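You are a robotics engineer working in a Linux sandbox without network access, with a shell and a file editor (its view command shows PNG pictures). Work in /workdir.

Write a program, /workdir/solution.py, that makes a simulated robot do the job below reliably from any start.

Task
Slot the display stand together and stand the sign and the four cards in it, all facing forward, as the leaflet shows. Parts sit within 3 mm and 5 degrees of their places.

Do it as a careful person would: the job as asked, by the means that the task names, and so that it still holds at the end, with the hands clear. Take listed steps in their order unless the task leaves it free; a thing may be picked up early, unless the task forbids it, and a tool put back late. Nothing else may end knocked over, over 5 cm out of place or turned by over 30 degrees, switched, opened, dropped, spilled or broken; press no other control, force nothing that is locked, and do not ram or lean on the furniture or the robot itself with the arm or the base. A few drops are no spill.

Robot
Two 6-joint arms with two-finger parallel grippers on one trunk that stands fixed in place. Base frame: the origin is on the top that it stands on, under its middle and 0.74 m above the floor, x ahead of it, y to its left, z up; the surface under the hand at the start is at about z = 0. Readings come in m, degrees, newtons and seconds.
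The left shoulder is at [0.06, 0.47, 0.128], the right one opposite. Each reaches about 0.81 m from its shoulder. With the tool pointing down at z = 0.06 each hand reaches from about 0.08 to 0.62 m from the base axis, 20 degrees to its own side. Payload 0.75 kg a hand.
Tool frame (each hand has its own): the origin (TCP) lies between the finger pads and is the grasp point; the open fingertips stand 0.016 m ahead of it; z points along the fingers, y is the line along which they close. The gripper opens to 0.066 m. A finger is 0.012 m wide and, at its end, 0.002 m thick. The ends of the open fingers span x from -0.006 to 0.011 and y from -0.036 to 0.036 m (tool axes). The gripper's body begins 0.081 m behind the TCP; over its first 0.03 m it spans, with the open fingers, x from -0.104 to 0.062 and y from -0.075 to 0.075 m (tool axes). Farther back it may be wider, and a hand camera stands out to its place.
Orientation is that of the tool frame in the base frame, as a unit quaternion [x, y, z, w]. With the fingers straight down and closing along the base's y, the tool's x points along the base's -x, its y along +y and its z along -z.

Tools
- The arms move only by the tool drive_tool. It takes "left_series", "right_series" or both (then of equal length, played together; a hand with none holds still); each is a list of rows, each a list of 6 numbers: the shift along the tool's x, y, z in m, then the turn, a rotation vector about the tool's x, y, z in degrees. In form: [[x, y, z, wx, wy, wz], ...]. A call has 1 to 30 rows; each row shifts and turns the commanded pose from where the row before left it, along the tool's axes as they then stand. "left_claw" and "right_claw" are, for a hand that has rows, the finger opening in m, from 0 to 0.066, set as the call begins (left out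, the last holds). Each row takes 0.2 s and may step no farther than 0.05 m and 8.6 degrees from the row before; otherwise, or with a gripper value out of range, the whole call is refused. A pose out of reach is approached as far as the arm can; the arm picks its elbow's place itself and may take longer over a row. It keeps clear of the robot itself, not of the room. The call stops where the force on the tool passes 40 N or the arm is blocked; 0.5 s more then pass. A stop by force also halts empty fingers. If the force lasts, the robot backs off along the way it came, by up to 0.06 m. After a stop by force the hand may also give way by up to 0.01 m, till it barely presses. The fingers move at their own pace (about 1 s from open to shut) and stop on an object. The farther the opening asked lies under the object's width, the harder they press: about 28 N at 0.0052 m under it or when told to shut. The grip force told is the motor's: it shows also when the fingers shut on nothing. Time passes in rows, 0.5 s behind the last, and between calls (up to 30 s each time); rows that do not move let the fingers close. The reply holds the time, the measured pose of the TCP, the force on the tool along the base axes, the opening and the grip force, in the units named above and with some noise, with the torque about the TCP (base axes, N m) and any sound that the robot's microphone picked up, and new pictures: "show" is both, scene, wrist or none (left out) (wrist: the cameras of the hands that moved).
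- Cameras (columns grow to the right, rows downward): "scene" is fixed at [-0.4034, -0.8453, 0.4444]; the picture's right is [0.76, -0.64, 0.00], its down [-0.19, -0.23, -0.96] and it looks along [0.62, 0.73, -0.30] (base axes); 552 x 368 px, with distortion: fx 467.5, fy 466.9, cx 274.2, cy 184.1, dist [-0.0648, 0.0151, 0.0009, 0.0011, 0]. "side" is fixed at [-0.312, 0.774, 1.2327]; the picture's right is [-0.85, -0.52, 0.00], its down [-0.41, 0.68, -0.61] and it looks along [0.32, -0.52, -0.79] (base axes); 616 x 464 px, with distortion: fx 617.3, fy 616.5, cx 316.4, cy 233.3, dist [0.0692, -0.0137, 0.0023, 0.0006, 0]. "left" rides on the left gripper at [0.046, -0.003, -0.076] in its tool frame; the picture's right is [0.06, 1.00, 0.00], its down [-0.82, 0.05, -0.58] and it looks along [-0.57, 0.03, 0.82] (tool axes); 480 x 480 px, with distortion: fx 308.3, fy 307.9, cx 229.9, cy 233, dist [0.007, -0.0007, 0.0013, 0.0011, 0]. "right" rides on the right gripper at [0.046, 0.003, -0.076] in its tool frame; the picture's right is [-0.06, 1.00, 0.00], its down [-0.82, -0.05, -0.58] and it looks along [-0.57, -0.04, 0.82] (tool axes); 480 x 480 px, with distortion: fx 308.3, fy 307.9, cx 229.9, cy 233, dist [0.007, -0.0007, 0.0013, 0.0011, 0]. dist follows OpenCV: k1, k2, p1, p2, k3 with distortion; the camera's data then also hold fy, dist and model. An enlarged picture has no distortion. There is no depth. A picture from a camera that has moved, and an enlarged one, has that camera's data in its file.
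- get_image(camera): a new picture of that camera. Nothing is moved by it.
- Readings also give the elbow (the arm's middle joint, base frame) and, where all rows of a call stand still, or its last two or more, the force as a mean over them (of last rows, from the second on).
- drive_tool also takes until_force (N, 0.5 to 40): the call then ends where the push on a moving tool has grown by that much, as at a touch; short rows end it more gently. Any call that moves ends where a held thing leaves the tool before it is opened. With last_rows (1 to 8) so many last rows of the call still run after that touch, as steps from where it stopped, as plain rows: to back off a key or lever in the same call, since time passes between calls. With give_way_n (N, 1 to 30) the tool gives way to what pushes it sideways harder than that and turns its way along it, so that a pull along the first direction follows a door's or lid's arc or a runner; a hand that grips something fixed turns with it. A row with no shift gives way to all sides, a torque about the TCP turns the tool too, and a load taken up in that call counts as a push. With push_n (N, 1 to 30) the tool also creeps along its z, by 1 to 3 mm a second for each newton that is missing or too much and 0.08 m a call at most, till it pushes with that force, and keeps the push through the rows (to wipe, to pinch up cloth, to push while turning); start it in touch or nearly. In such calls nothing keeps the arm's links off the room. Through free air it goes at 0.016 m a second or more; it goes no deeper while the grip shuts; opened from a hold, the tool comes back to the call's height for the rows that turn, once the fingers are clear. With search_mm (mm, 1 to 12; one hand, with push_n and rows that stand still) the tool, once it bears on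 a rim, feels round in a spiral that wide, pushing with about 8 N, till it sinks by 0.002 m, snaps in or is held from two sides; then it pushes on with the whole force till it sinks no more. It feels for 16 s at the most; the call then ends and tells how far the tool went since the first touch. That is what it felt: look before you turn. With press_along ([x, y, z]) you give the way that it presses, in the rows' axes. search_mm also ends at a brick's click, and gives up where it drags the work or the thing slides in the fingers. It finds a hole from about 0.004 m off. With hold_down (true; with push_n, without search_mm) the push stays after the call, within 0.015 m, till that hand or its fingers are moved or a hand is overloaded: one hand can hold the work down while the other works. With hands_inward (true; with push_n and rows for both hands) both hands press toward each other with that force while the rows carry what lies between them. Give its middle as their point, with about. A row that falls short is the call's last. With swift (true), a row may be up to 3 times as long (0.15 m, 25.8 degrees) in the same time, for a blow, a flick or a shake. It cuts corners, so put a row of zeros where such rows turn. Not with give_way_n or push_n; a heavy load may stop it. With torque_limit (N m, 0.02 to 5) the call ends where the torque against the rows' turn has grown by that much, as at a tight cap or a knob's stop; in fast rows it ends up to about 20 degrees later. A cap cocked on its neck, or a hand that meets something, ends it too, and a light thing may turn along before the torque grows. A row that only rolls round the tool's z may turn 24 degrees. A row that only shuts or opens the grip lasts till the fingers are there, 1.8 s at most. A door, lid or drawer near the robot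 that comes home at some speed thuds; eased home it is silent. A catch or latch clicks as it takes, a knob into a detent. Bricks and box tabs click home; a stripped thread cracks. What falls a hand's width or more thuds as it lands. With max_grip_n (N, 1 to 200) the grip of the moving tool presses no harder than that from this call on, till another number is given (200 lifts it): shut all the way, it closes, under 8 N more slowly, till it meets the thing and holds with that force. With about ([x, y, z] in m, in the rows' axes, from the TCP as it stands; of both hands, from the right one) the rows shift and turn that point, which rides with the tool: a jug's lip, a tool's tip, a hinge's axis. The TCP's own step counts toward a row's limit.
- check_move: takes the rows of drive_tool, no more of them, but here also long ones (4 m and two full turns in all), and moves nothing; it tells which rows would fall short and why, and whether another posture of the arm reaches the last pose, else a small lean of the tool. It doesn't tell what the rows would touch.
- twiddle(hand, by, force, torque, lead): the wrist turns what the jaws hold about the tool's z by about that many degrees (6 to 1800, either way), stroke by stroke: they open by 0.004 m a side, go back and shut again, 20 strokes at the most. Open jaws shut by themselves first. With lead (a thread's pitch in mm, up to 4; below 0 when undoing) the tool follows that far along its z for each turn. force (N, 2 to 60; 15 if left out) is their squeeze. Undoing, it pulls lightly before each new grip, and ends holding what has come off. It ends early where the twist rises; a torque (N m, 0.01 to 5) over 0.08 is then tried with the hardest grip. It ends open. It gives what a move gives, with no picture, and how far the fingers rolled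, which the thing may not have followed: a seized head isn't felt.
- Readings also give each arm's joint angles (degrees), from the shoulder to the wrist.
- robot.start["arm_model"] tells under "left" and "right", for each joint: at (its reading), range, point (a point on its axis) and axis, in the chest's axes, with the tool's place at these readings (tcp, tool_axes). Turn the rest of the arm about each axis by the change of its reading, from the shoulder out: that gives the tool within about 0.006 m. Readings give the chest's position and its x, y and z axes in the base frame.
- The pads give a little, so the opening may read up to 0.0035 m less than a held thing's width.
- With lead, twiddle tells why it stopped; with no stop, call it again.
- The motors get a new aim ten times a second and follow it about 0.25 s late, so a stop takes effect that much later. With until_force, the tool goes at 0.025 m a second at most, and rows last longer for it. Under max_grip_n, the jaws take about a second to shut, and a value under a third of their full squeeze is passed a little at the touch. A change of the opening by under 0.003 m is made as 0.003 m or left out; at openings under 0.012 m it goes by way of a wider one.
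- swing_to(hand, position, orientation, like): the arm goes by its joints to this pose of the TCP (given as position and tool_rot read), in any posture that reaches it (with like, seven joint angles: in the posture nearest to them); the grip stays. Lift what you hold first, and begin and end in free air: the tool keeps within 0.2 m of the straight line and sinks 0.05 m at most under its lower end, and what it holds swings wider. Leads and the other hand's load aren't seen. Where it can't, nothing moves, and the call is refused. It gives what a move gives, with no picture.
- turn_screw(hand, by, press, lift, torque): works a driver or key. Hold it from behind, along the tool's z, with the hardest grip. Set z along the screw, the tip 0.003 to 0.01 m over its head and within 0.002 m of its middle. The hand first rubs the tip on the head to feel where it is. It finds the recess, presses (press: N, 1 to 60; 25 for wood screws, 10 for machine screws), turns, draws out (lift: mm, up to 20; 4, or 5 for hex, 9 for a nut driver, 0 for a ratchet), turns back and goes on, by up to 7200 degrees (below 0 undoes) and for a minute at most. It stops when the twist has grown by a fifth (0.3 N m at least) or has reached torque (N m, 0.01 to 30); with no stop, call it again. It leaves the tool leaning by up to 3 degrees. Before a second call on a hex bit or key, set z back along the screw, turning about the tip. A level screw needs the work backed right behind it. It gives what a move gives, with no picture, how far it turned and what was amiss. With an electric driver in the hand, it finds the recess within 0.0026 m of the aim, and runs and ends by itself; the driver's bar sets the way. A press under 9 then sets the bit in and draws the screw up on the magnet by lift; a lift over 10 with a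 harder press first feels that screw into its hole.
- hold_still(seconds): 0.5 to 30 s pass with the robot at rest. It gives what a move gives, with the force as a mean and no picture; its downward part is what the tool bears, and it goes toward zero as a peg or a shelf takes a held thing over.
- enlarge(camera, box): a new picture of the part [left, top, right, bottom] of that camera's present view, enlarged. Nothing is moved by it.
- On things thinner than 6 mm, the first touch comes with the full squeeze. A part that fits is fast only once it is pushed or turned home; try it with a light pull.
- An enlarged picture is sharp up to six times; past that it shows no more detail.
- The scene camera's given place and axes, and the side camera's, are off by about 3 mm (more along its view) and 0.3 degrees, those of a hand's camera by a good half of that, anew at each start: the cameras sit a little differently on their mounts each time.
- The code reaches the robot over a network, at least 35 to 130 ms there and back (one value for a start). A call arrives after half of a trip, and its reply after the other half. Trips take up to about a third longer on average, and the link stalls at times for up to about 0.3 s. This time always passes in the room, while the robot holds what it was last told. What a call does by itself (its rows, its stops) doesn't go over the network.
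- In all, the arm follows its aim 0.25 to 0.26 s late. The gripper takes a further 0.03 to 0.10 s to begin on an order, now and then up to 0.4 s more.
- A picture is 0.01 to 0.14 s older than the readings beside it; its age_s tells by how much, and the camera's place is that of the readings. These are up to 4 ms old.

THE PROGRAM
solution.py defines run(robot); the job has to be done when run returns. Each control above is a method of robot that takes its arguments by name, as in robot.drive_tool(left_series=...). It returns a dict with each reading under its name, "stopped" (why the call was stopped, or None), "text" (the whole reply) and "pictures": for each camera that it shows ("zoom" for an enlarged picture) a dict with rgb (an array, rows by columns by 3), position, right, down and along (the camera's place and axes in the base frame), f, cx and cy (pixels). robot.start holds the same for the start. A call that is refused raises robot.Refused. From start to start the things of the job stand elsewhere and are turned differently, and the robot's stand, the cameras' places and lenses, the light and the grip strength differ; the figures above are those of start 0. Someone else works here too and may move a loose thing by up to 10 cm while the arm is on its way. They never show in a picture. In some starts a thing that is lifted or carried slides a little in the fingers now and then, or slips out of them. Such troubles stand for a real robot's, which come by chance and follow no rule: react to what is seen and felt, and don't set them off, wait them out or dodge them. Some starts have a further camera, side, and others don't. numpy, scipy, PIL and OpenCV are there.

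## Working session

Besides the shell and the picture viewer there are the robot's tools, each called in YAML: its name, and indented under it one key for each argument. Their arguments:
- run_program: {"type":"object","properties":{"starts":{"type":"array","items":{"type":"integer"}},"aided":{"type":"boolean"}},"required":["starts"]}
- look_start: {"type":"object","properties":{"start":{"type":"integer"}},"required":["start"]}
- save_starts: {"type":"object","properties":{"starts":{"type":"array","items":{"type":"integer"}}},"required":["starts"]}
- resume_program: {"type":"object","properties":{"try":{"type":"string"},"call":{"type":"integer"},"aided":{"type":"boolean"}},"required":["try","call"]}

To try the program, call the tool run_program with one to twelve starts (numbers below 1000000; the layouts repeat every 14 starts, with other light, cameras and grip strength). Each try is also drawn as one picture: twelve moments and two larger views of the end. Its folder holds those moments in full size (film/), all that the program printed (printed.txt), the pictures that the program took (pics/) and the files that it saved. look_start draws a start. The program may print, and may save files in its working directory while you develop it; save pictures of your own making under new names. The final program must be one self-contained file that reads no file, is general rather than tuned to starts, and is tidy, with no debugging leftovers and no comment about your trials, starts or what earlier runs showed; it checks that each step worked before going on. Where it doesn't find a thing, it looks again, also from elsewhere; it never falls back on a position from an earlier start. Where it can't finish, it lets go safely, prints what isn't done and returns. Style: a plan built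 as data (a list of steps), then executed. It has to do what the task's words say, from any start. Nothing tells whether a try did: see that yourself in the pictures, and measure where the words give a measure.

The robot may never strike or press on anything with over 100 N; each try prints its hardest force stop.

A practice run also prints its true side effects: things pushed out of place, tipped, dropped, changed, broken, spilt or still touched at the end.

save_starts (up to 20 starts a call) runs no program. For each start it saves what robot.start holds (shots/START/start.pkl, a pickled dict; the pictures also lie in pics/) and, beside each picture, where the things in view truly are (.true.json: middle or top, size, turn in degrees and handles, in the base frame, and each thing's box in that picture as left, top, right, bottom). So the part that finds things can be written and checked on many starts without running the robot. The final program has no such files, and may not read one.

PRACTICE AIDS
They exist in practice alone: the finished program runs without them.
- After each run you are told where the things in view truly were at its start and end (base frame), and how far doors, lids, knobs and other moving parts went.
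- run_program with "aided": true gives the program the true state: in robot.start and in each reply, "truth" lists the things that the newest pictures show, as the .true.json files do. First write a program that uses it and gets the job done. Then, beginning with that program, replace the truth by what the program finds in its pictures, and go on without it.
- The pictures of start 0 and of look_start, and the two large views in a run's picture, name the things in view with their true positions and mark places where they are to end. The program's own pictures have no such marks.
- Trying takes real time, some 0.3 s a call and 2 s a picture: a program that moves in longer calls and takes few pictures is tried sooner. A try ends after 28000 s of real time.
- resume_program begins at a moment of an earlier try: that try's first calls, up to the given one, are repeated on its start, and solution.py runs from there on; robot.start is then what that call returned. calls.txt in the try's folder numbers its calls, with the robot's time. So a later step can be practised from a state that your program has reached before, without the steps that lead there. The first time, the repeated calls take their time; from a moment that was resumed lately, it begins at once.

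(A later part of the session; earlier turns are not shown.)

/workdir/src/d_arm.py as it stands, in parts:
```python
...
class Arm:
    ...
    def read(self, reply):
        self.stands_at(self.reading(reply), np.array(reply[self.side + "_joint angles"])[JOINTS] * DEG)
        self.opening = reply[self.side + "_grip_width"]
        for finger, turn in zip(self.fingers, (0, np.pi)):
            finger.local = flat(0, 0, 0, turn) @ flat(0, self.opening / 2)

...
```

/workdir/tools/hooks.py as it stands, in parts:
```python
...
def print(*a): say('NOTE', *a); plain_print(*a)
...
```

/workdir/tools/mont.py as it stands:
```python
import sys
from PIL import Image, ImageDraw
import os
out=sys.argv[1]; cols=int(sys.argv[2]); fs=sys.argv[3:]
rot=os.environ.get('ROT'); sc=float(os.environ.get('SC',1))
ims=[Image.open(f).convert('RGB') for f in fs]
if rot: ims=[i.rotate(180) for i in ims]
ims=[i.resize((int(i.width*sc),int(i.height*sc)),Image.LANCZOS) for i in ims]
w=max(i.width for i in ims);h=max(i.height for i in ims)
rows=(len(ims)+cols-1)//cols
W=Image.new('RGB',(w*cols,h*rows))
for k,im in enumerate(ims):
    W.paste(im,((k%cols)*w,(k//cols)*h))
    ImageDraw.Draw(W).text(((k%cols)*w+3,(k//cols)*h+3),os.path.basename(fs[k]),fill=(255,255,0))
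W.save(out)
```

View /workdir/scratch/m.jpg

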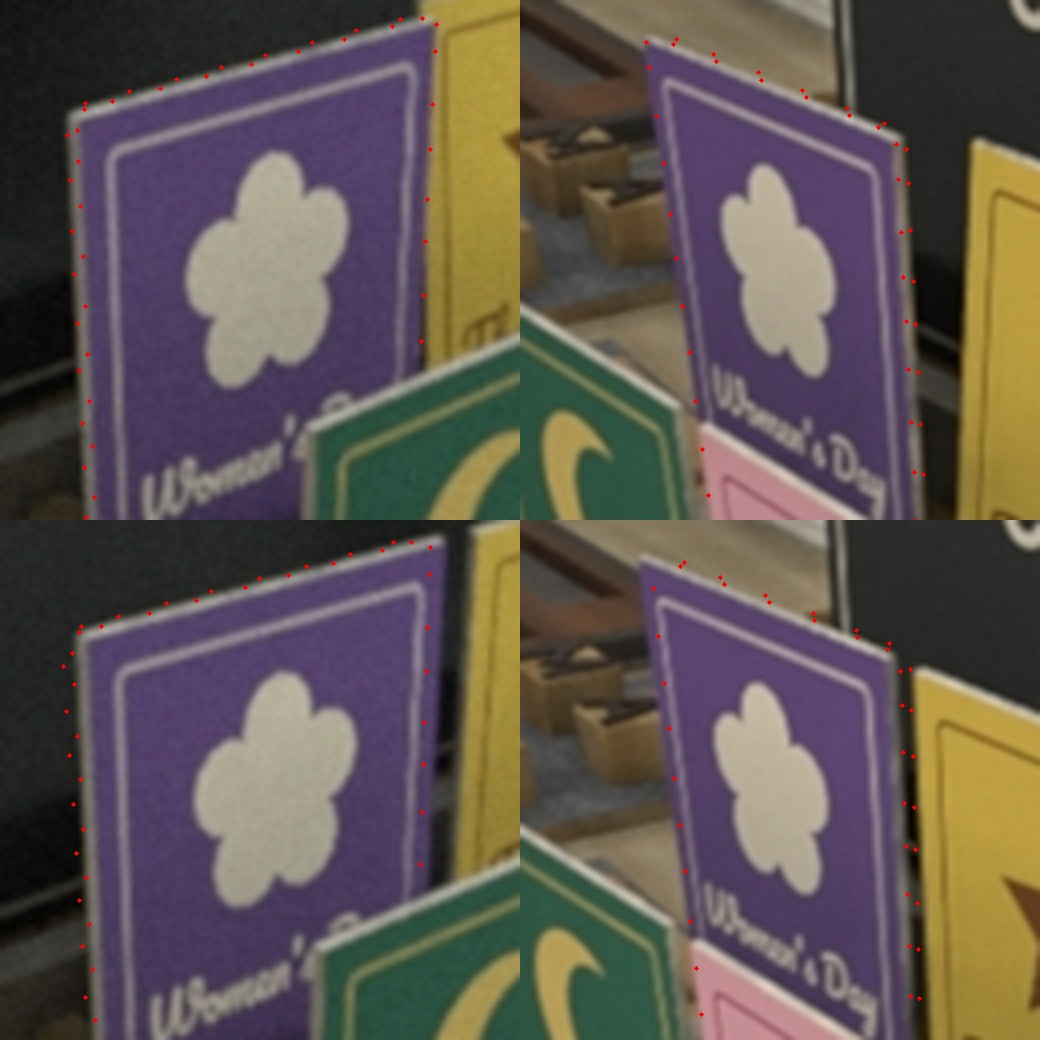

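```bash
cd /workdir && cat > scratch/cmp.py <<'EOF'
import re,glob,sys,ast
import numpy as np
rows=[]
for f in sorted(glob.glob('runs/0[23]*_start*/log.txt')):
    L=open(f).read().split('\n'); leans=None; cur=None
    for l in L:
        if '  leans' in l: leans=ast.literal_eval(l[l.index('{'):]); cur=None
        elif '===== straighten' in l: cur=l.split('straighten ')[1]
        elif cur and '  offset' in l:
            o=ast.literal_eval(l[l.index('offset')+7:].split(']')[0]+']')
            if leans: rows.append((f.split('/')[1],cur,leans[cur],o[4],o[0]))
            cur=None
print(len(rows))
for r in rows:
    if abs(r[2])<2.6 and '139' not in r[0]: print(r)
EOF
python3 scratch/cmp.py; cat tools/ends.py
```

```text
259
('020_start31', 'sign', -1.7, -1.6, -0.5)
('020_start31', 'sign', 2.4, 2.7, 0.2)
('020_start31', 'sign', -2.4, -2.2, -0.1)
('026_start44', 'pink card', 2.0, 1.9, -0.0)
('026_start46', 'sign', -1.8, -1.4, -0.3)
('026_start47', 'sign', -1.9, -1.7, -0.2)
('026_start47', 'sign', -1.7, -1.5, -0.1)
('026_start47', 'sign', 1.6, 1.7, 0.1)
('026_start5', 'sign', 2.4, 2.4, 0.1)
('026_start51', 'sign', 2.5, 2.9, 0.2)
('027_start54', 'green card', 1.2, 1.3, 0.2)
('027_start55', 'green card', 1.0, 1.1, 0.2)
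('027_start55', 'purple card', 1.0, 0.9, 0.5)
('027_start55', 'yellow card', 2.4, 2.3, -0.6)
('027_start56', 'sign', -1.4, -1.2, 0.4)
('027_start57', 'pink card', 2.3, 2.2, 0.0)
('027_start61', 'pink card', 1.0, 0.7, -0.2)
('028_start63', 'green card', 2.2, 2.4, -0.1)
('028_start65', 'sign', 1.8, 2.0, -0.2)
('028_start66', 'pink card', 2.3, 2.1, -0.4)
('028_start67', 'sign', 1.8, 1.7, 0.5)
('029_start69', 'yellow card', 1.1, 0.6, -0.4)
('029_start69', 'sign', 2.0, 2.2, -0.3)
('029_start70', 'sign', -1.6, -1.4, -0.0)
('029_start72', 'green card', 2.1, 2.2, 0.3)
('029_start74', 'sign', 1.4, 1.8, 0.0)
('029_start75', 'sign', 1.5, 1.6, -0.0)
('029_start76', 'pink card', 1.6, 1.5, 0.2)
('029_start76', 'sign', 1.7, 1.9, 0.2)
('029_start78', 'pink card', 1.6, 1.7, 0.1)
('029_start79', 'sign', 2.0, 2.1, -0.2)
('030_start81', 'pink card', 2.2, 2.0, 0.1)
('030_start82', 'yellow card', 1.7, 1.9, -0.1)
('030_start84', 'pink card', -2.4, -2.5, -0.2)
('030_start84', 'pink card', 1.8, 1.7, -0.1)
('031_start102', 'sign', -1.4, -1.0, -0.6)
('031_start102', 'sign', 2.0, 2.3, 0.0)
('031_start103', 'sign', 2.1, 2.4, -0.1)
('031_start92', 'sign', 1.6, 1.6, 0.2)
('031_start92', 'sign', -1.8, -1.6, 0.0)
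('031_start92', 'sign', 1.7, 1.7, 0.1)
('031_start92', 'sign', -1.4, -1.2, 0.0)
('031_start92', 'sign', 1.8, 1.9, 0.2)
('031_start93', 'pink card', -1.0, -1.0, -0.1)
('031_start93', 'sign', 2.0, 2.0, 0.3)
('031_start94', 'sign', -2.1, -1.9, 0.1)
('031_start94', 'pink card', -1.2, -1.0, -0.0)
('031_start95', 'green card', 2.4, 2.3, 0.2)
('031_start95', 'purple card', 1.4, 0.5, 0.0)
('031_start95', 'sign', 1.9, 2.0, 0.1)
('031_start96', 'pink card', 2.3, 2.0, 0.1)
('031_start96', 'sign', 2.2, 2.5, 0.2)
('031_start97', 'sign', -2.4, -2.1, -0.1)
('031_start97', 'sign', 2.1, 2.4, 0.2)
('031_start97', 'sign', -1.4, -1.0, -0.3)
('031_start99', 'sign', -2.2, -1.9, -0.2)
('031_start99', 'pink card', -2.5, -2.7, 0.2)
('031_start99', 'sign', 1.9, 2.4, 0.2)
('032_start104', 'pink card', -2.0, -1.8, 0.0)
('032_start104', 'pink card', 1.3, 1.4, 0.0)
('032_start105', 'purple card', 1.4, 0.6, 0.4)
('032_start107', 'green card', 1.4, 1.4, 0.2)
('032_start107', 'sign', 2.3, 2.8, 0.1)
('032_start110', 'sign', 2.5, 2.9, 0.1)
('032_start110', 'sign', -1.5, -1.2, -0.2)
('032_start113', 'sign', 1.4, 1.5, -0.0)
('032_start115', 'green card', 1.6, 1.6, 0.4)
('032_start115', 'sign', -1.4, -1.0, -0.3)
('036_start812349', 'purple card', 1.7, 1.1, 0.3)
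('037_start130', 'pink card', -2.2, -2.1, 0.1)
('037_start130', 'sign', 2.3, 2.6, 0.3)
('037_start131', 'yellow card', -1.4, -1.3, 0.1)
('037_start131', 'purple card', 1.3, 0.1, 0.3)
('037_start132', 'sign', -2.0, -1.8, -0.1)
('037_start133', 'sign', 1.4, 1.6, -0.1)
('037_start133', 'sign', -1.7, -1.3, -0.3)
('037_start134', 'sign', -1.3, -1.2, -0.1)
('037_start134', 'pink card', -1.5, -1.5, -0.1)
('037_start135', 'pink card', -1.7, -1.7, -0.0)
('037_start135', 'yellow card', -1.2, -1.2, -0.2)
('037_start136', 'sign', 1.7, 2.3, 0.4)
('037_start136', 'sign', -1.6, -1.2, -0.1)
('037_start137', 'pink card', 1.7, 1.5, 0.0)
('037_start137', 'green card', 1.4, 1.5, 0.1)
('037_start141', 'sign', -1.9, -1.7, -0.1)
('037_start141', 'yellow card', -2.3, -2.2, 0.1)
import sys,glob,pickle,numpy as np
sys.path.insert(0,'/workdir/tools')
np.set_printoptions(precision=1,suppress=True,linewidth=200,floatmode='fixed',sign=' ')
NOM={'front ledge':(-44,0),'middle ledge':(0,0),'top ledge':(44,0),'sign':(44,0),'purple card':(0,41),'yellow card':(0,-41),'green card':(-44,41),'pink card':(-44,-41)}
H={'sign':.061,'ledge':.011,'card':.0525}
for d in sorted(glob.glob(f'/workdir/runs/{sys.argv[1]}_start*')):
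    b=pickle.load(open(sorted(glob.glob(d+'/snap*.pkl'))[-1],'rb'))
    fr=b['frames']
    def pose(i): return fr[i][2] if fr[i][1] is None else pose(fr[i][1])@fr[i][2]
    P=np.linalg.inv(pose(b['chosen']['plinth']))
    out=[]
    for n,(x,y) in NOM.items():
        if n not in b['chosen']: continue
        m=(P@pose(b['chosen'][n])@[0,0,H[n.split()[-1]],1])[:2]*1000-(x,y)
        out.append(n[:3]+str(m).replace('  ',' '))
    print(d.split('_')[-1].ljust(8),' '.join(out))
```

```bash
cd /workdir && for s in 131 132 133 139; do echo "## $s"; awk '/===== front ledge/{f=1} /===== middle ledge/{f=0} f' runs/037_start$s/log.txt | cut -c1-200 | sed -n 1,22p; done; echo; awk '/===== front ledge/{f=1} /===== middle ledge/{f=0} f' runs/037_start134/log.txt | cut -c1-200 | sed -n 1,50p
```

```text
## 131
[71] ===== front ledge
[72]   move left [110.0, 240.0, 66.3] err [0.0, 0.4, -0.3, 0.1, -0.1, -0.2]
[73]   grip 0.066 0.0659 0.1
[74] look18 OK 1.2s z2=3 plin:89/45 chee:76/45 *ledg:63/162 ledg:87/112 mv [0.9, 0.1, 0.4, 0.2, -0.1, 0.0]
[75]   move left [110.0, 240.1, 60.4] err [0.3, 0.7, 0.0, -0.1, -0.1, 0.1]
[76]   move left [110.0, 240.1, 54.4] err [-0.7, 0.2, -0.4, -0.2, -0.1, 0.1]
[77] look19 OK 1.3s z2=1 plin:90/33 chee:80/28 *ledg:68/169 ledg:87/87 mv [-0.0, 0.1, 0.3, 0.0, 0.0, 0.0]
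[78]   move left [110.0, 240.1, 28.4] err [0.6, 0.8, -0.2, -0.0, 0.3, -0.1]
[79]   grip 0 0.0246 19.9
[80]   move left [110.8, 240.3, 53.3] err [0.8, -0.2, 1.4, 0.0, 0.2, 0.3]
[81]   move left [118.8, -7.5, 82.8] err [-0.5, 0.4, 0.8, -0.1, -0.2, 0.2]
[83] look20 OK 1.0s z2=5 *plin:76/136 chee:63/97 chee:74/30 *ledg:68/326 sign:63/22 mv [-0.4, 0.5, -3.4, -0.0, 0.4, 0.0]
[83]   offset [-11.6, 5.6, 32.3, -0.1, 0.4, -0.2] inhand [-0.2, 0.0, -3.1, 0.1, 0.4, 0.0]
[84]   move left [130.4, -13.2, 74.1] err [-0.0, -0.4, 0.2, 0.2, 0.0, 0.1]
[85]   move left [131.4, -13.2, 61.1] err [0.5, -0.3, 0.5, -0.0, 0.1, -0.1]
[87] look21 OK 1.2s z2=3 plin:81/95 *chee:72/100 *ledg:71/332 sign:61/19 mv [-0.2, -0.4, 0.4, 0.0, -0.1, 0.0]
[87]   offset [-1.0, -0.1, 10.5, 0.1, 0.0, 0.1] inhand [-0.2, 0.1, -3.1, 0.1, 0.4, 0.0]
[93]   line_up [0.6, 0.0, 0.0, 0.0, -0.2, 0.1] z 3.4
[94]   lower [0.5, 1.7, 0.8, 0.9, -0.1, -0.1] goal z 29.0
[95]   line_up [-0.1, -0.1, -0.0, -0.0, 0.0, -0.1] z -3.8
[96]   lower [0.1, 0.7, -0.2, 0.9, -0.0, 0.2] goal z 28.0
[99] look22 FAIL 1.1s z2=12 plin:83/88 *chee:34/99 *ledg:70/321 sign:61/17 mv [-0.0, 0.7, -0.3, 0.0, 0.2, 0.1]
## 132
[76] ===== front ledge
[77]   move left [97.4, 238.6, 66.5] err [0.9, -1.0, -0.3, 0.0, 0.2, 0.2]
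[78]   grip 0.066 0.0657 0.1
[79] look18 OK 1.5s z2=5 plin:74/69 chee:67/16 chee:64/50 *ledg:57/167 ledg:80/114 mv [0.4, -0.6, 0.9, 0.2, -0.2, -0.1]
[80]   move left [97.1, 238.5, 60.6] err [0.7, 1.0, 0.7, 0.1, 0.1, -0.2]
[81]   move left [97.1, 238.5, 54.6] err [-0.5, 1.3, -0.4, -0.5, -0.1, -0.2]
[82] look19 OK 1.4s z2=1 plin:76/57 chee:63/36 *ledg:63/174 ledg:79/91 mv [-0.1, 0.2, 0.0, 0.1, 0.0, -0.0]
[83]   move left [97.1, 238.7, 28.6] err [-0.3, -0.4, 0.1, -0.1, -0.4, 0.4]
[84]   grip 0 0.0244 32.8
[85]   move left [96.7, 238.5, 53.2] err [0.5, 0.9, 1.5, -0.1, 0.3, -0.2]
[86]   move left [118.6, 5.7, 82.5] err [1.9, 0.3, 3.3, 0.1, 0.4, 0.0]
[88] look20 OK 1.4s z2=11 *plin:68/128 chee:72/117 chee:78/53 *ledg:61/326 gree:57/11 mv [0.5, 0.2, -1.0, -0.7, 0.6, 0.5]
[88]   offset [-10.9, 7.6, 31.7, -0.1, 0.7, 0.5] inhand [-0.0, -0.3, -0.8, -0.4, 0.4, 0.5]
[89]   move left [128.8, -1.2, 71.8] err [-1.4, -0.0, 0.3, 0.1, -0.2, 0.1]
[90]   move left [129.8, -1.3, 58.8] err [0.4, -0.5, 0.1, -0.0, -0.2, 0.0]
[92] look21 OK 0.8s z2=8 plin:68/98 *chee:68/114 *ledg:60/320 sign:71/17 mv [-0.0, -0.5, 0.7, 0.1, -0.1, 0.1]
[92]   offset [-0.6, -0.5, 11.0, 0.1, -0.1, -0.1] inhand [-0.0, -0.0, -0.7, -0.4, 0.4, 0.5]
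[98]   line_up [0.4, 1.6, 0.0, 0.4, -0.1, 0.1] z 3.1
[99]   lower [-0.5, -1.2, 0.9, 0.2, 0.2, -0.1] goal z 29.0
[105]   line_up [-0.1, 0.8, 0.0, 0.2, 0.0, 0.3] z -4.2
[106]   lower [-0.0, -0.0, -0.3, 0.8, 0.2, -0.3] goal z 28.0
[109] look22 FAIL 0.8s z2=20 plin:66/94 *chee:29/118 *ledg:58/317 sign:68/16 mv [-0.3, -0.9, 0.4, -0.9, 0.0, -0.3]
## 133
[79] ===== front ledge
[80]   move left [104.7, 239.7, 66.2] err [0.5, -0.6, -1.1, 0.0, -0.2, -0.0]
[81]   grip 0.066 0.0658 0.0
[82] look18 OK 1.5s z2=3 plin:87/50 chee:78/11 chee:75/45 *ledg:69/166 ledg:88/123 mv [0.4, 1.0, 0.5, 0.3, -0.0, 0.1]
[83]   move left [104.7, 239.9, 60.2] err [0.3, 0.2, -0.7, -0.1, -0.1, -0.2]
[84]   move left [104.7, 239.9, 54.2] err [-0.2, 0.5, -0.2, -0.1, -0.1, -0.1]
[85] look19 OK 1.6s z2=1 plin:92/37 chee:73/29 *ledg:72/176 ledg:90/96 mv [0.1, 0.3, 0.1, 0.0, 0.0, 0.0]
[88]   move left [104.7, 239.9, 28.3] err [0.0, 0.2, -0.4, -0.3, 0.0, 0.2]
[89]   grip 0 0.0243 33.1
[90]   move left [104.8, 240.0, 53.7] err [1.3, -1.2, 1.5, 0.3, 0.2, -0.0]
[91]   move left [108.7, -4.5, 83.4] err [1.1, 1.7, 2.6, 0.0, 0.5, 0.4]
[93] look20 OK 1.2s z2=14 *plin:73/139 chee:65/99 chee:77/58 *ledg:74/323 yell:79/42 gree:63/12 mv [-0.1, 0.0, -1.2, -0.3, 0.5, 0.2]
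[93]   offset [-10.1, 8.0, 33.3, 0.1, 0.4, -0.2] inhand [-0.0, -0.2, -1.2, -0.1, 0.4, 0.3]
[95]   move left [119.6, -10.5, 72.2] err [-1.2, -0.3, 0.2, -0.1, -0.2, -0.0]
[96]   move left [120.6, -10.5, 59.2] err [0.3, -0.5, 0.1, -0.3, -0.1, -0.0]
[98] look21 OK 1.2s z2=4 plin:72/94 *chee:72/106 *ledg:75/326 yell:86/36 mv [-0.3, -0.5, 0.2, 0.0, 0.0, 0.0]
[98]   offset [-1.0, -0.2, 11.5, -0.2, -0.3, -0.0] inhand [-0.0, -0.2, -1.3, -0.2, 0.4, 0.2]
[100]   line_up [-0.2, -0.2, -0.0, -0.0, 0.1, -0.2] z 3.1
[101]   lower [0.2, -0.3, -0.3, 0.6, -0.1, -0.3] goal z 29.0
[104] look22 FAIL 0.8s z2=3 plin:74/80 *chee:31/106 *ledg:74/322 yell:96/30 mv [-0.1, 0.1, 0.2, -0.0, -0.0, -0.0]
[104] look23 OK 1.7s z2=9 WIDE plin:53/80 *chee:53/96 *ledg:73/322 yell:94/30 mv [0.0, 0.3, -0.1, -0.0, 0.1, -0.1]
[104]   offset [-0.2, 0.7, 0.5, -0.7, -0.3, 0.3] inhand [-0.0, -0.1, -1.2, -0.2, 0.3, 0.2]
## 139
[67] ===== front ledge
[68]   move left [97.2, 251.0, 66.3] err [0.4, 0.2, -1.0, -0.1, -0.1, -0.1]
[69]   grip 0.066 0.0659 0.2
[70] look18 OK 1.1s z2=6 plin:86/43 chee:68/43 *ledg:53/164 ledg:80/118 mv [1.2, 1.3, 0.6, 0.2, -0.2, -0.1]
[71]   move left [97.3, 251.1, 60.4] err [-0.3, 0.1, 0.2, -0.0, -0.2, 0.4]
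[72]   move left [97.3, 251.1, 54.4] err [-0.5, 0.1, -0.6, -0.2, 0.2, -0.1]
[73] look19 OK 1.3s z2=2 plin:85/30 chee:68/26 *ledg:57/171 ledg:80/86 mv [0.1, 0.0, 0.0, 0.0, 0.0, 0.0]
[74]   move left [97.2, 251.2, 28.5] err [0.9, -0.3, 0.7, -0.2, 0.0, -0.1]
[75]   grip 0 0.0245 20.9
[76]   move left [97.1, 251.9, 52.2] err [0.6, -0.5, 1.9, 0.3, 0.4, 0.0]
[77]   move left [139.1, 2.5, 81.7] err [1.2, 0.4, 2.1, 0.1, 0.3, 1.0]
[79] look20 OK 1.3s z2=12 *plin:72/143 chee:61/88 chee:72/52 *ledg:61/312 sign:49/19 mv [-1.0, -1.2, -0.1, -0.5, 0.2, 0.2]
[79]   offset [-11.4, 7.4, 34.3, -0.3, 0.3, -0.8] inhand [-0.0, -1.6, 0.2, -0.5, 0.3, 0.2]
[80]   move left [149.8, -1.8, 70.8] err [0.4, 0.4, 0.8, -0.1, 0.1, -0.3]
[81]   move left [150.8, -1.7, 57.8] err [-0.4, 0.1, -0.1, 0.1, 0.1, 0.2]
[83] look21 OK 1.2s z2=8 *plin:76/101 chee:68/97 *ledg:66/326 sign:71/17 mv [-0.2, -0.4, 0.1, -0.1, 0.1, -0.1]
[83]   offset [0.0, -0.5, 11.2, 0.0, 0.2, -0.3] inhand [-0.2, -1.4, 0.4, -0.5, 0.6, 0.2]
[89]   line_up [-0.0, -0.6, 0.0, -0.2, 0.0, -0.2] z 2.6
[90]   lower [-0.1, 0.7, 0.4, 0.7, 0.4, 0.1] goal z 29.0
[90]   line_up [0.1, -0.1, 0.0, -0.0, -0.0, -0.1] z -2.6
[91]   lower [-0.0, 0.7, 1.1, 0.7, 0.4, 0.1] goal z 28.0
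[91]   line_up [-0.0, -0.1, 0.0, -0.0, 0.0, -0.1] z -2.9

[74] ===== front ledge
[75]   move left [94.6, 228.5, 66.4] err [-0.2, -1.0, -1.0, 0.0, -0.3, 0.1]
[76]   grip 0.066 0.0659 0.1
[77] look18 OK 1.2s z2=3 plin:71/53 chee:65/14 chee:71/53 *ledg:67/166 ledg:86/118 mv [-0.7, -0.9, 0.9, 0.1, 0.1, -0.1]
[78]   move left [94.0, 228.4, 60.4] err [-0.0, -0.5, -0.2, 0.0, -0.0, -0.2]
[79]   move left [94.0, 228.4, 54.4] err [-0.3, 0.0, -0.0, 0.0, -0.0, -0.3]
[80] look19 OK 1.2s z2=1 plin:71/43 chee:70/29 *ledg:71/176 ledg:88/87 mv [-0.0, 0.0, -0.0, 0.1, 0.0, -0.0]
[81]   move left [94.0, 228.4, 28.4] err [0.0, 0.0, -0.2, 0.1, -0.0, -0.0]
[82]   grip 0 0.0244 21.0
[83] STOPPED stopped in row 6 (left hand): the held thing left the tool; the commanded pose is now the measured one
[83] NOTE front ledge, attempt 1: stopped in row 6 (left hand): the held thing left the tool; the commanded pose is now the measured one
[83] ===== recover
[84]   grip 0.038 0.0379 0.1
[85]   move left [93.8, 229.9, 93.9] err [0.4, -0.1, 0.2, -0.0, -0.4, 0.1]
[86]   move left [93.4, 289.8, 240.0] err [0.3, 0.1, 1.3, -0.0, 0.1, 0.4]
[87]   grip 0.066 0.0659 0.0
[88]   gauge left [1.1, 0.4, 1.7, -0.1, -0.0, -0.0] jaws [0.1, -0.1, -0.1, -0.1, 0.1, 0.0]
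[89]   hunt [93.9, 230.0, 8.6, 0.1, 0.0, 0.2] 17s
[89] look20 OK 1.1s z2=8 plin:73/94 chee:68/46 chee:68/124 *ledg:72/190 ledg:65/126 ledg:75/97 sign:63/25 yell:60/17 gree:73/12 pink:62/21 purp:67/19 mv [0.2, -0.1, 0.2, 0.1, -0.1, 0.1]
[90]   move left [93.3, 289.9, 180.0] err [-0.9, 0.6, 0.4, -0.2, -0.4, -0.0]
[91]   gauge left [1.1, 0.4, 1.7, -0.1, -0.0, 0.0] jaws [0.1, -0.1, -0.1, -0.2, 0.2, 0.0]
[92]   hunt [93.5, 229.5, 8.4, 0.2, 0.0, 0.2] 13s
[92] look21 OK 1.1s z2=3 plin:77/104 chee:64/47 chee:68/132 *ledg:67/202 ledg:68/150 ledg:71/96 sign:53/15 yell:60/13 pink:52/16 purp:68/10 mv [-0.0, 0.0, 0.1, -0.2, 0.0, -0.0]
[93]   move left [93.5, 229.8, 66.4] err [-0.9, 1.3, -1.6, -0.1, -0.4, -0.2]
[94] look22 OK 1.0s z2=1 plin:71/56 chee:66/14 chee:69/57 *ledg:67/165 ledg:86/112 mv [-0.5, -0.0, 0.4, 0.1, 0.0, -0.1]
[95]   move left [93.4, 229.8, 60.7] err [-0.2, 0.5, -0.5, -0.2, -0.3, -0.2]
[96]   move left [93.4, 229.8, 54.7] err [0.3, 0.1, 0.3, 0.1, 0.2, 0.3]
[97] look23 OK 0.9s z2=2 plin:71/40 chee:71/32 *ledg:68/174 ledg:88/89 mv [0.2, -0.0, 0.3, 0.1, 0.0, 0.0]
[98]   move left [93.3, 229.8, 28.7] err [-0.1, -0.4, -0.3, 0.0, 0.1, 0.3]
[99]   grip 0 0.0244 20.6
[100]   move left [92.8, 229.8, 53.8] err [-0.5, 0.1, 0.5, 0.0, -0.0, 0.0]
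[101]   move left [94.4, -5.8, 83.2] err [-0.5, 1.9, -0.3, 0.2, 0.2, 0.1]
[103] look24 OK 0.9s z2=4 *plin:73/136 chee:62/112 chee:78/26 *ledg:73/321 yell:73/49 gree:60/13 mv [0.1, 0.8, -1.3, -0.3, 0.1, 0.3]
[103]   offset [-10.3, 5.1, 35.9, -0.2, 0.5, 0.1] inhand [-0.0, 0.4, -1.1, -0.5, 0.1, 0.3]
[105]   move left [105.6, -12.5, 72.1] err [-0.3, 0.1, -0.6, 0.1, -0.1, -0.1]
[106]   move left [106.6, -12.5, 59.1] err [-0.4, 1.1, -1.0, 0.1, -0.2, -0.1]
[108] look25 OK 0.8s z2=2 plin:68/90 *chee:67/118 *ledg:74/322 yell:96/24 mv [0.2, 0.1, 0.2, 0.0, 0.0, -0.0]
[108]   offset [0.7, -1.2, 12.1, -0.4, 0.1, -0.1] inhand [-0.0, 0.6, -1.0, -0.5, 0.2, 0.3]
[114]   line_up [0.4, 0.3, 0.0, 0.1, -0.1, -0.0] z 3.7
[115]   lower [-0.4, -1.6, 2.2, -0.2, 0.8, 0.0] goal z 29.0
[118]   line_up [-0.5, 0.2, 0.0, 0.1, 0.1, -0.0] z -2.7
[119]   lower [0.0, 1.0, 0.3, 0.7, 0.7, 0.1] goal z 28.0
[122] look26 FAIL 0.8s z2=5 plin:73/82 *chee:28/107 *ledg:74/314 yell:93/25 mv [0.1, -0.1, 0.4, 0.1, -0.2, -0.1]
[122] look27 FAIL 1.8s z2=5 plin:73/82 *chee:28/107 *ledg:74/314 yell:93/25 mv [0.1, -0.1, 0.4, 0.1, -0.2, -0.1]
[122] NOTE front ledge, attempt 2: the front ledge or the stand is not where it should be
[122] ===== recover
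[123]   move left [106.3, -14.3, 79.5] err [-0.6, 0.5, -2.0, -0.2, -0.4, -0.1]
[123] ===== FIND plinth
[124]   move right [170.0, -200.0, 260.0] err [-0.1, 0.2, 0.3, -0.1, 0.2, 0.1]
[125]   gauge right [1.1, 0.9, 0.5, -0.1, 0.1, -0.0] jaws [0.0, 0.0, -0.0, 0.3, 0.2, 0.0]
```

```bash
cd /workdir && python3 tools/mont.py scratch/m.jpg 1 runs/037_start131/look021.jpg runs/037_start131/look022.jpg runs/037_start134/look026.jpg; grep -h "FAIL" runs/03[0-7]_start*/log.txt | cut -c1-170 | head -50
```

```text
[319] look55 FAIL 0.8s z2=4 plin:71/67 chee:71/49 chee:70/71 *ledg:39/210 ledg:77/133 ledg:64/15 *gree:88/136 mv [-0.1, 0.3, 0.3, 0.0, 0.0, 0.1]
[319] look56 FAIL 1.3s z2=4 plin:71/67 chee:71/49 chee:70/71 *ledg:39/210 ledg:77/133 ledg:64/15 *gree:88/136 mv [-0.1, 0.3, 0.3, 0.0, 0.0, 0.1]
[225] look37 FAIL 1.1s z2=7 plin:78/25 chee:73/31 chee:72/61 ledg:70/77 ledg:61/161 *ledg:41/216 *sign:80/219 mv [-0.5, 0.1, 0.1, 0.3, 0.1, 0.0]
[225] look38 FAIL 1.7s z2=7 plin:78/25 chee:73/31 chee:72/61 ledg:70/77 ledg:61/161 *ledg:41/216 *sign:80/219 mv [-0.5, 0.1, 0.1, 0.3, 0.1, 0.0]
[117] look23 FAIL 0.1s z2=0 *ledg:0/0 mv [-0.0, 0.0, 0.0, 0.0, -0.0, -0.0]
[121] look24 FAIL 0.1s z2=0 plin:80/28 chee:60/25 ledg:75/36 *ledg:0/0 mv [0.0, -0.0, 0.0, -0.0, -0.0, 0.0]
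[121] look25 FAIL 0.2s z2=0 plin:80/28 chee:60/25 ledg:75/36 *ledg:0/0 mv [0.0, -0.0, 0.0, -0.0, -0.0, 0.0]
[124] look26 FAIL 0.1s z2=0 plin:80/28 chee:59/25 ledg:76/42 *ledg:0/0 mv [0.0, -0.0, 0.0, -0.0, -0.0, -0.0]
[124] look27 FAIL 0.1s z2=0 plin:80/28 chee:59/25 ledg:76/42 *ledg:0/0 mv [0.0, -0.0, 0.0, -0.0, -0.0, -0.0]
[127] look28 FAIL 0.1s z2=0 plin:80/28 chee:53/23 ledg:74/42 *ledg:0/0 mv [0.0, -0.0, 0.0, -0.0, -0.0, 0.0]
[127] look29 FAIL 0.1s z2=0 plin:80/28 chee:53/23 ledg:74/42 *ledg:0/0 mv [0.0, -0.0, 0.0, -0.0, -0.0, 0.0]
[130] look30 FAIL 0.1s z2=0 plin:76/28 chee:62/23 ledg:81/42 *ledg:0/0 mv [0.0, 0.0, -0.0, 0.0, -0.0, 0.0]
[130] look31 FAIL 0.1s z2=0 plin:76/28 chee:62/23 ledg:81/42 *ledg:0/0 mv [0.0, 0.0, -0.0, 0.0, -0.0, 0.0]
[134] look32 FAIL 0.2s z2=0 plin:80/28 chee:54/23 ledg:75/42 *ledg:0/0 mv [0.0, -0.0, 0.0, -0.0, -0.0, 0.0]
[134] look33 FAIL 0.1s z2=0 plin:80/28 chee:54/23 ledg:75/42 *ledg:0/0 mv [0.0, -0.0, 0.0, -0.0, -0.0, 0.0]
[137] look34 FAIL 0.2s z2=0 plin:81/28 chee:60/23 ledg:76/42 *ledg:0/0 mv [0.0, -0.0, -0.0, -0.0, -0.0, 0.0]
[137] look35 FAIL 0.2s z2=0 plin:81/28 chee:60/23 ledg:76/42 *ledg:0/0 mv [0.0, -0.0, -0.0, -0.0, -0.0, 0.0]
[140] look36 FAIL 0.1s z2=0 plin:80/28 chee:57/23 ledg:74/42 *ledg:0/0 mv [0.0, -0.0, 0.0, -0.0, -0.0, 0.0]
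[140] look37 FAIL 0.1s z2=0 plin:80/28 chee:57/23 ledg:74/42 *ledg:0/0 mv [0.0, -0.0, 0.0, -0.0, -0.0, 0.0]
[143] look38 FAIL 0.1s z2=0 plin:76/28 chee:63/23 ledg:83/42 *ledg:0/0 mv [0.0, -0.0, -0.0, -0.0, -0.0, 0.0]
[143] look39 FAIL 0.1s z2=0 plin:76/28 chee:63/23 ledg:83/42 *ledg:0/0 mv [0.0, -0.0, -0.0, -0.0, -0.0, 0.0]
[147] look40 FAIL 0.1s z2=0 plin:81/28 chee:58/23 ledg:75/42 *ledg:0/0 mv [0.0, -0.0, -0.0, -0.0, -0.0, 0.0]
[147] look41 FAIL 0.1s z2=0 plin:81/28 chee:58/23 ledg:75/42 *ledg:0/0 mv [0.0, -0.0, -0.0, -0.0, -0.0, 0.0]
[150] look42 FAIL 0.1s z2=0 plin:81/28 chee:60/23 ledg:76/42 *ledg:0/0 mv [0.0, -0.0, 0.0, -0.0, -0.0, -0.0]
[150] look43 FAIL 0.2s z2=0 plin:81/28 chee:60/23 ledg:76/42 *ledg:0/0 mv [0.0, -0.0, 0.0, -0.0, -0.0, -0.0]
[153] look44 FAIL 0.1s z2=0 plin:81/28 chee:57/23 ledg:73/42 *ledg:0/0 mv [0.0, -0.0, -0.0, -0.0, -0.0, 0.0]
[153] look45 FAIL 0.1s z2=0 plin:81/28 chee:57/23 ledg:73/42 *ledg:0/0 mv [0.0, -0.0, -0.0, -0.0, -0.0, 0.0]
[156] look46 FAIL 0.2s z2=0 plin:76/28 chee:63/23 ledg:83/38 *ledg:0/0 mv [0.0, -0.0, -0.0, -0.0, -0.0, 0.0]
[156] look47 FAIL 0.1s z2=0 plin:76/28 chee:63/23 ledg:83/38 *ledg:0/0 mv [0.0, -0.0, -0.0, -0.0, -0.0, 0.0]
[160] look48 FAIL 0.1s z2=0 plin:80/28 chee:58/23 ledg:75/38 *ledg:0/0 mv [0.0, -0.0, 0.0, -0.0, -0.0, 0.0]
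[160] look49 FAIL 0.1s z2=0 plin:80/28 chee:58/23 ledg:75/38 *ledg:0/0 mv [0.0, -0.0, 0.0, -0.0, -0.0, 0.0]
[163] look50 FAIL 0.1s z2=0 plin:82/28 chee:61/23 ledg:78/38 *ledg:0/0 mv [0.0, -0.0, -0.0, -0.0, -0.0, 0.0]
[163] look51 FAIL 0.1s z2=0 plin:82/28 chee:61/23 ledg:78/38 *ledg:0/0 mv [0.0, -0.0, -0.0, -0.0, -0.0, 0.0]
[166] look52 FAIL 0.2s z2=0 plin:80/28 chee:60/23 ledg:77/38 *ledg:0/0 mv [0.0, -0.0, 0.0, -0.0, -0.0, 0.0]
[166] look53 FAIL 0.1s z2=0 plin:80/28 chee:60/23 ledg:77/38 *ledg:0/0 mv [0.0, -0.0, 0.0, -0.0, -0.0, 0.0]
[169] look54 FAIL 0.1s z2=0 plin:75/28 chee:62/23 ledg:84/38 *ledg:0/0 mv [0.0, -0.0, -0.0, 0.0, -0.0, 0.0]
[169] look55 FAIL 0.1s z2=0 plin:75/28 chee:62/23 ledg:84/38 *ledg:0/0 mv [0.0, -0.0, -0.0, 0.0, -0.0, 0.0]
[173] look56 FAIL 0.1s z2=0 plin:79/28 chee:59/23 ledg:74/38 *ledg:0/0 mv [0.0, -0.0, -0.0, -0.0, -0.0, 0.0]
[173] look57 FAIL 0.1s z2=0 plin:79/28 chee:59/23 ledg:74/38 *ledg:0/0 mv [0.0, -0.0, -0.0, -0.0, -0.0, 0.0]
[176] look58 FAIL 0.1s z2=0 plin:80/28 chee:60/23 ledg:78/38 *ledg:0/0 mv [0.0, -0.0, -0.0, -0.0, -0.0, 0.0]
[176] look59 FAIL 0.1s z2=0 plin:80/28 chee:60/23 ledg:78/38 *ledg:0/0 mv [0.0, -0.0, -0.0, -0.0, -0.0, 0.0]
[179] look60 FAIL 0.1s z2=0 plin:80/28 chee:56/23 ledg:74/39 *ledg:0/0 mv [0.0, -0.0, -0.0, -0.0, -0.0, 0.0]
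[179] look61 FAIL 0.1s z2=0 plin:80/28 chee:56/23 ledg:74/39 *ledg:0/0 mv [0.0, -0.0, -0.0, -0.0, -0.0, 0.0]
[182] look62 FAIL 0.1s z2=0 plin:75/28 chee:62/23 ledg:84/38 *ledg:0/0 mv [0.0, 0.0, -0.0, 0.0, -0.0, 0.0]
[182] look63 FAIL 0.1s z2=0 plin:75/28 chee:62/23 ledg:84/38 *ledg:0/0 mv [0.0, 0.0, -0.0, 0.0, -0.0, 0.0]
[186] look64 FAIL 0.1s z2=0 plin:79/28 chee:57/23 ledg:75/38 *ledg:0/0 mv [0.0, -0.0, -0.0, -0.0, -0.0, 0.0]
[186] look65 FAIL 0.1s z2=0 plin:79/28 chee:57/23 ledg:75/38 *ledg:0/0 mv [0.0, -0.0, -0.0, -0.0, -0.0, 0.0]
[189] look66 FAIL 0.1s z2=0 plin:80/28 chee:59/23 ledg:76/38 *ledg:0/0 mv [0.0, -0.0, -0.0, -0.0, -0.0, 0.0]
[189] look67 FAIL 0.1s z2=0 plin:80/28 chee:59/23 ledg:76/38 *ledg:0/0 mv [0.0, -0.0, -0.0, -0.0, -0.0, 0.0]
[192] look68 FAIL 0.1s z2=0 plin:80/28 chee:57/23 ledg:75/38 *ledg:0/0 mv [0.0, -0.0, -0.0, -0.0, -0.0, 0.0]
```

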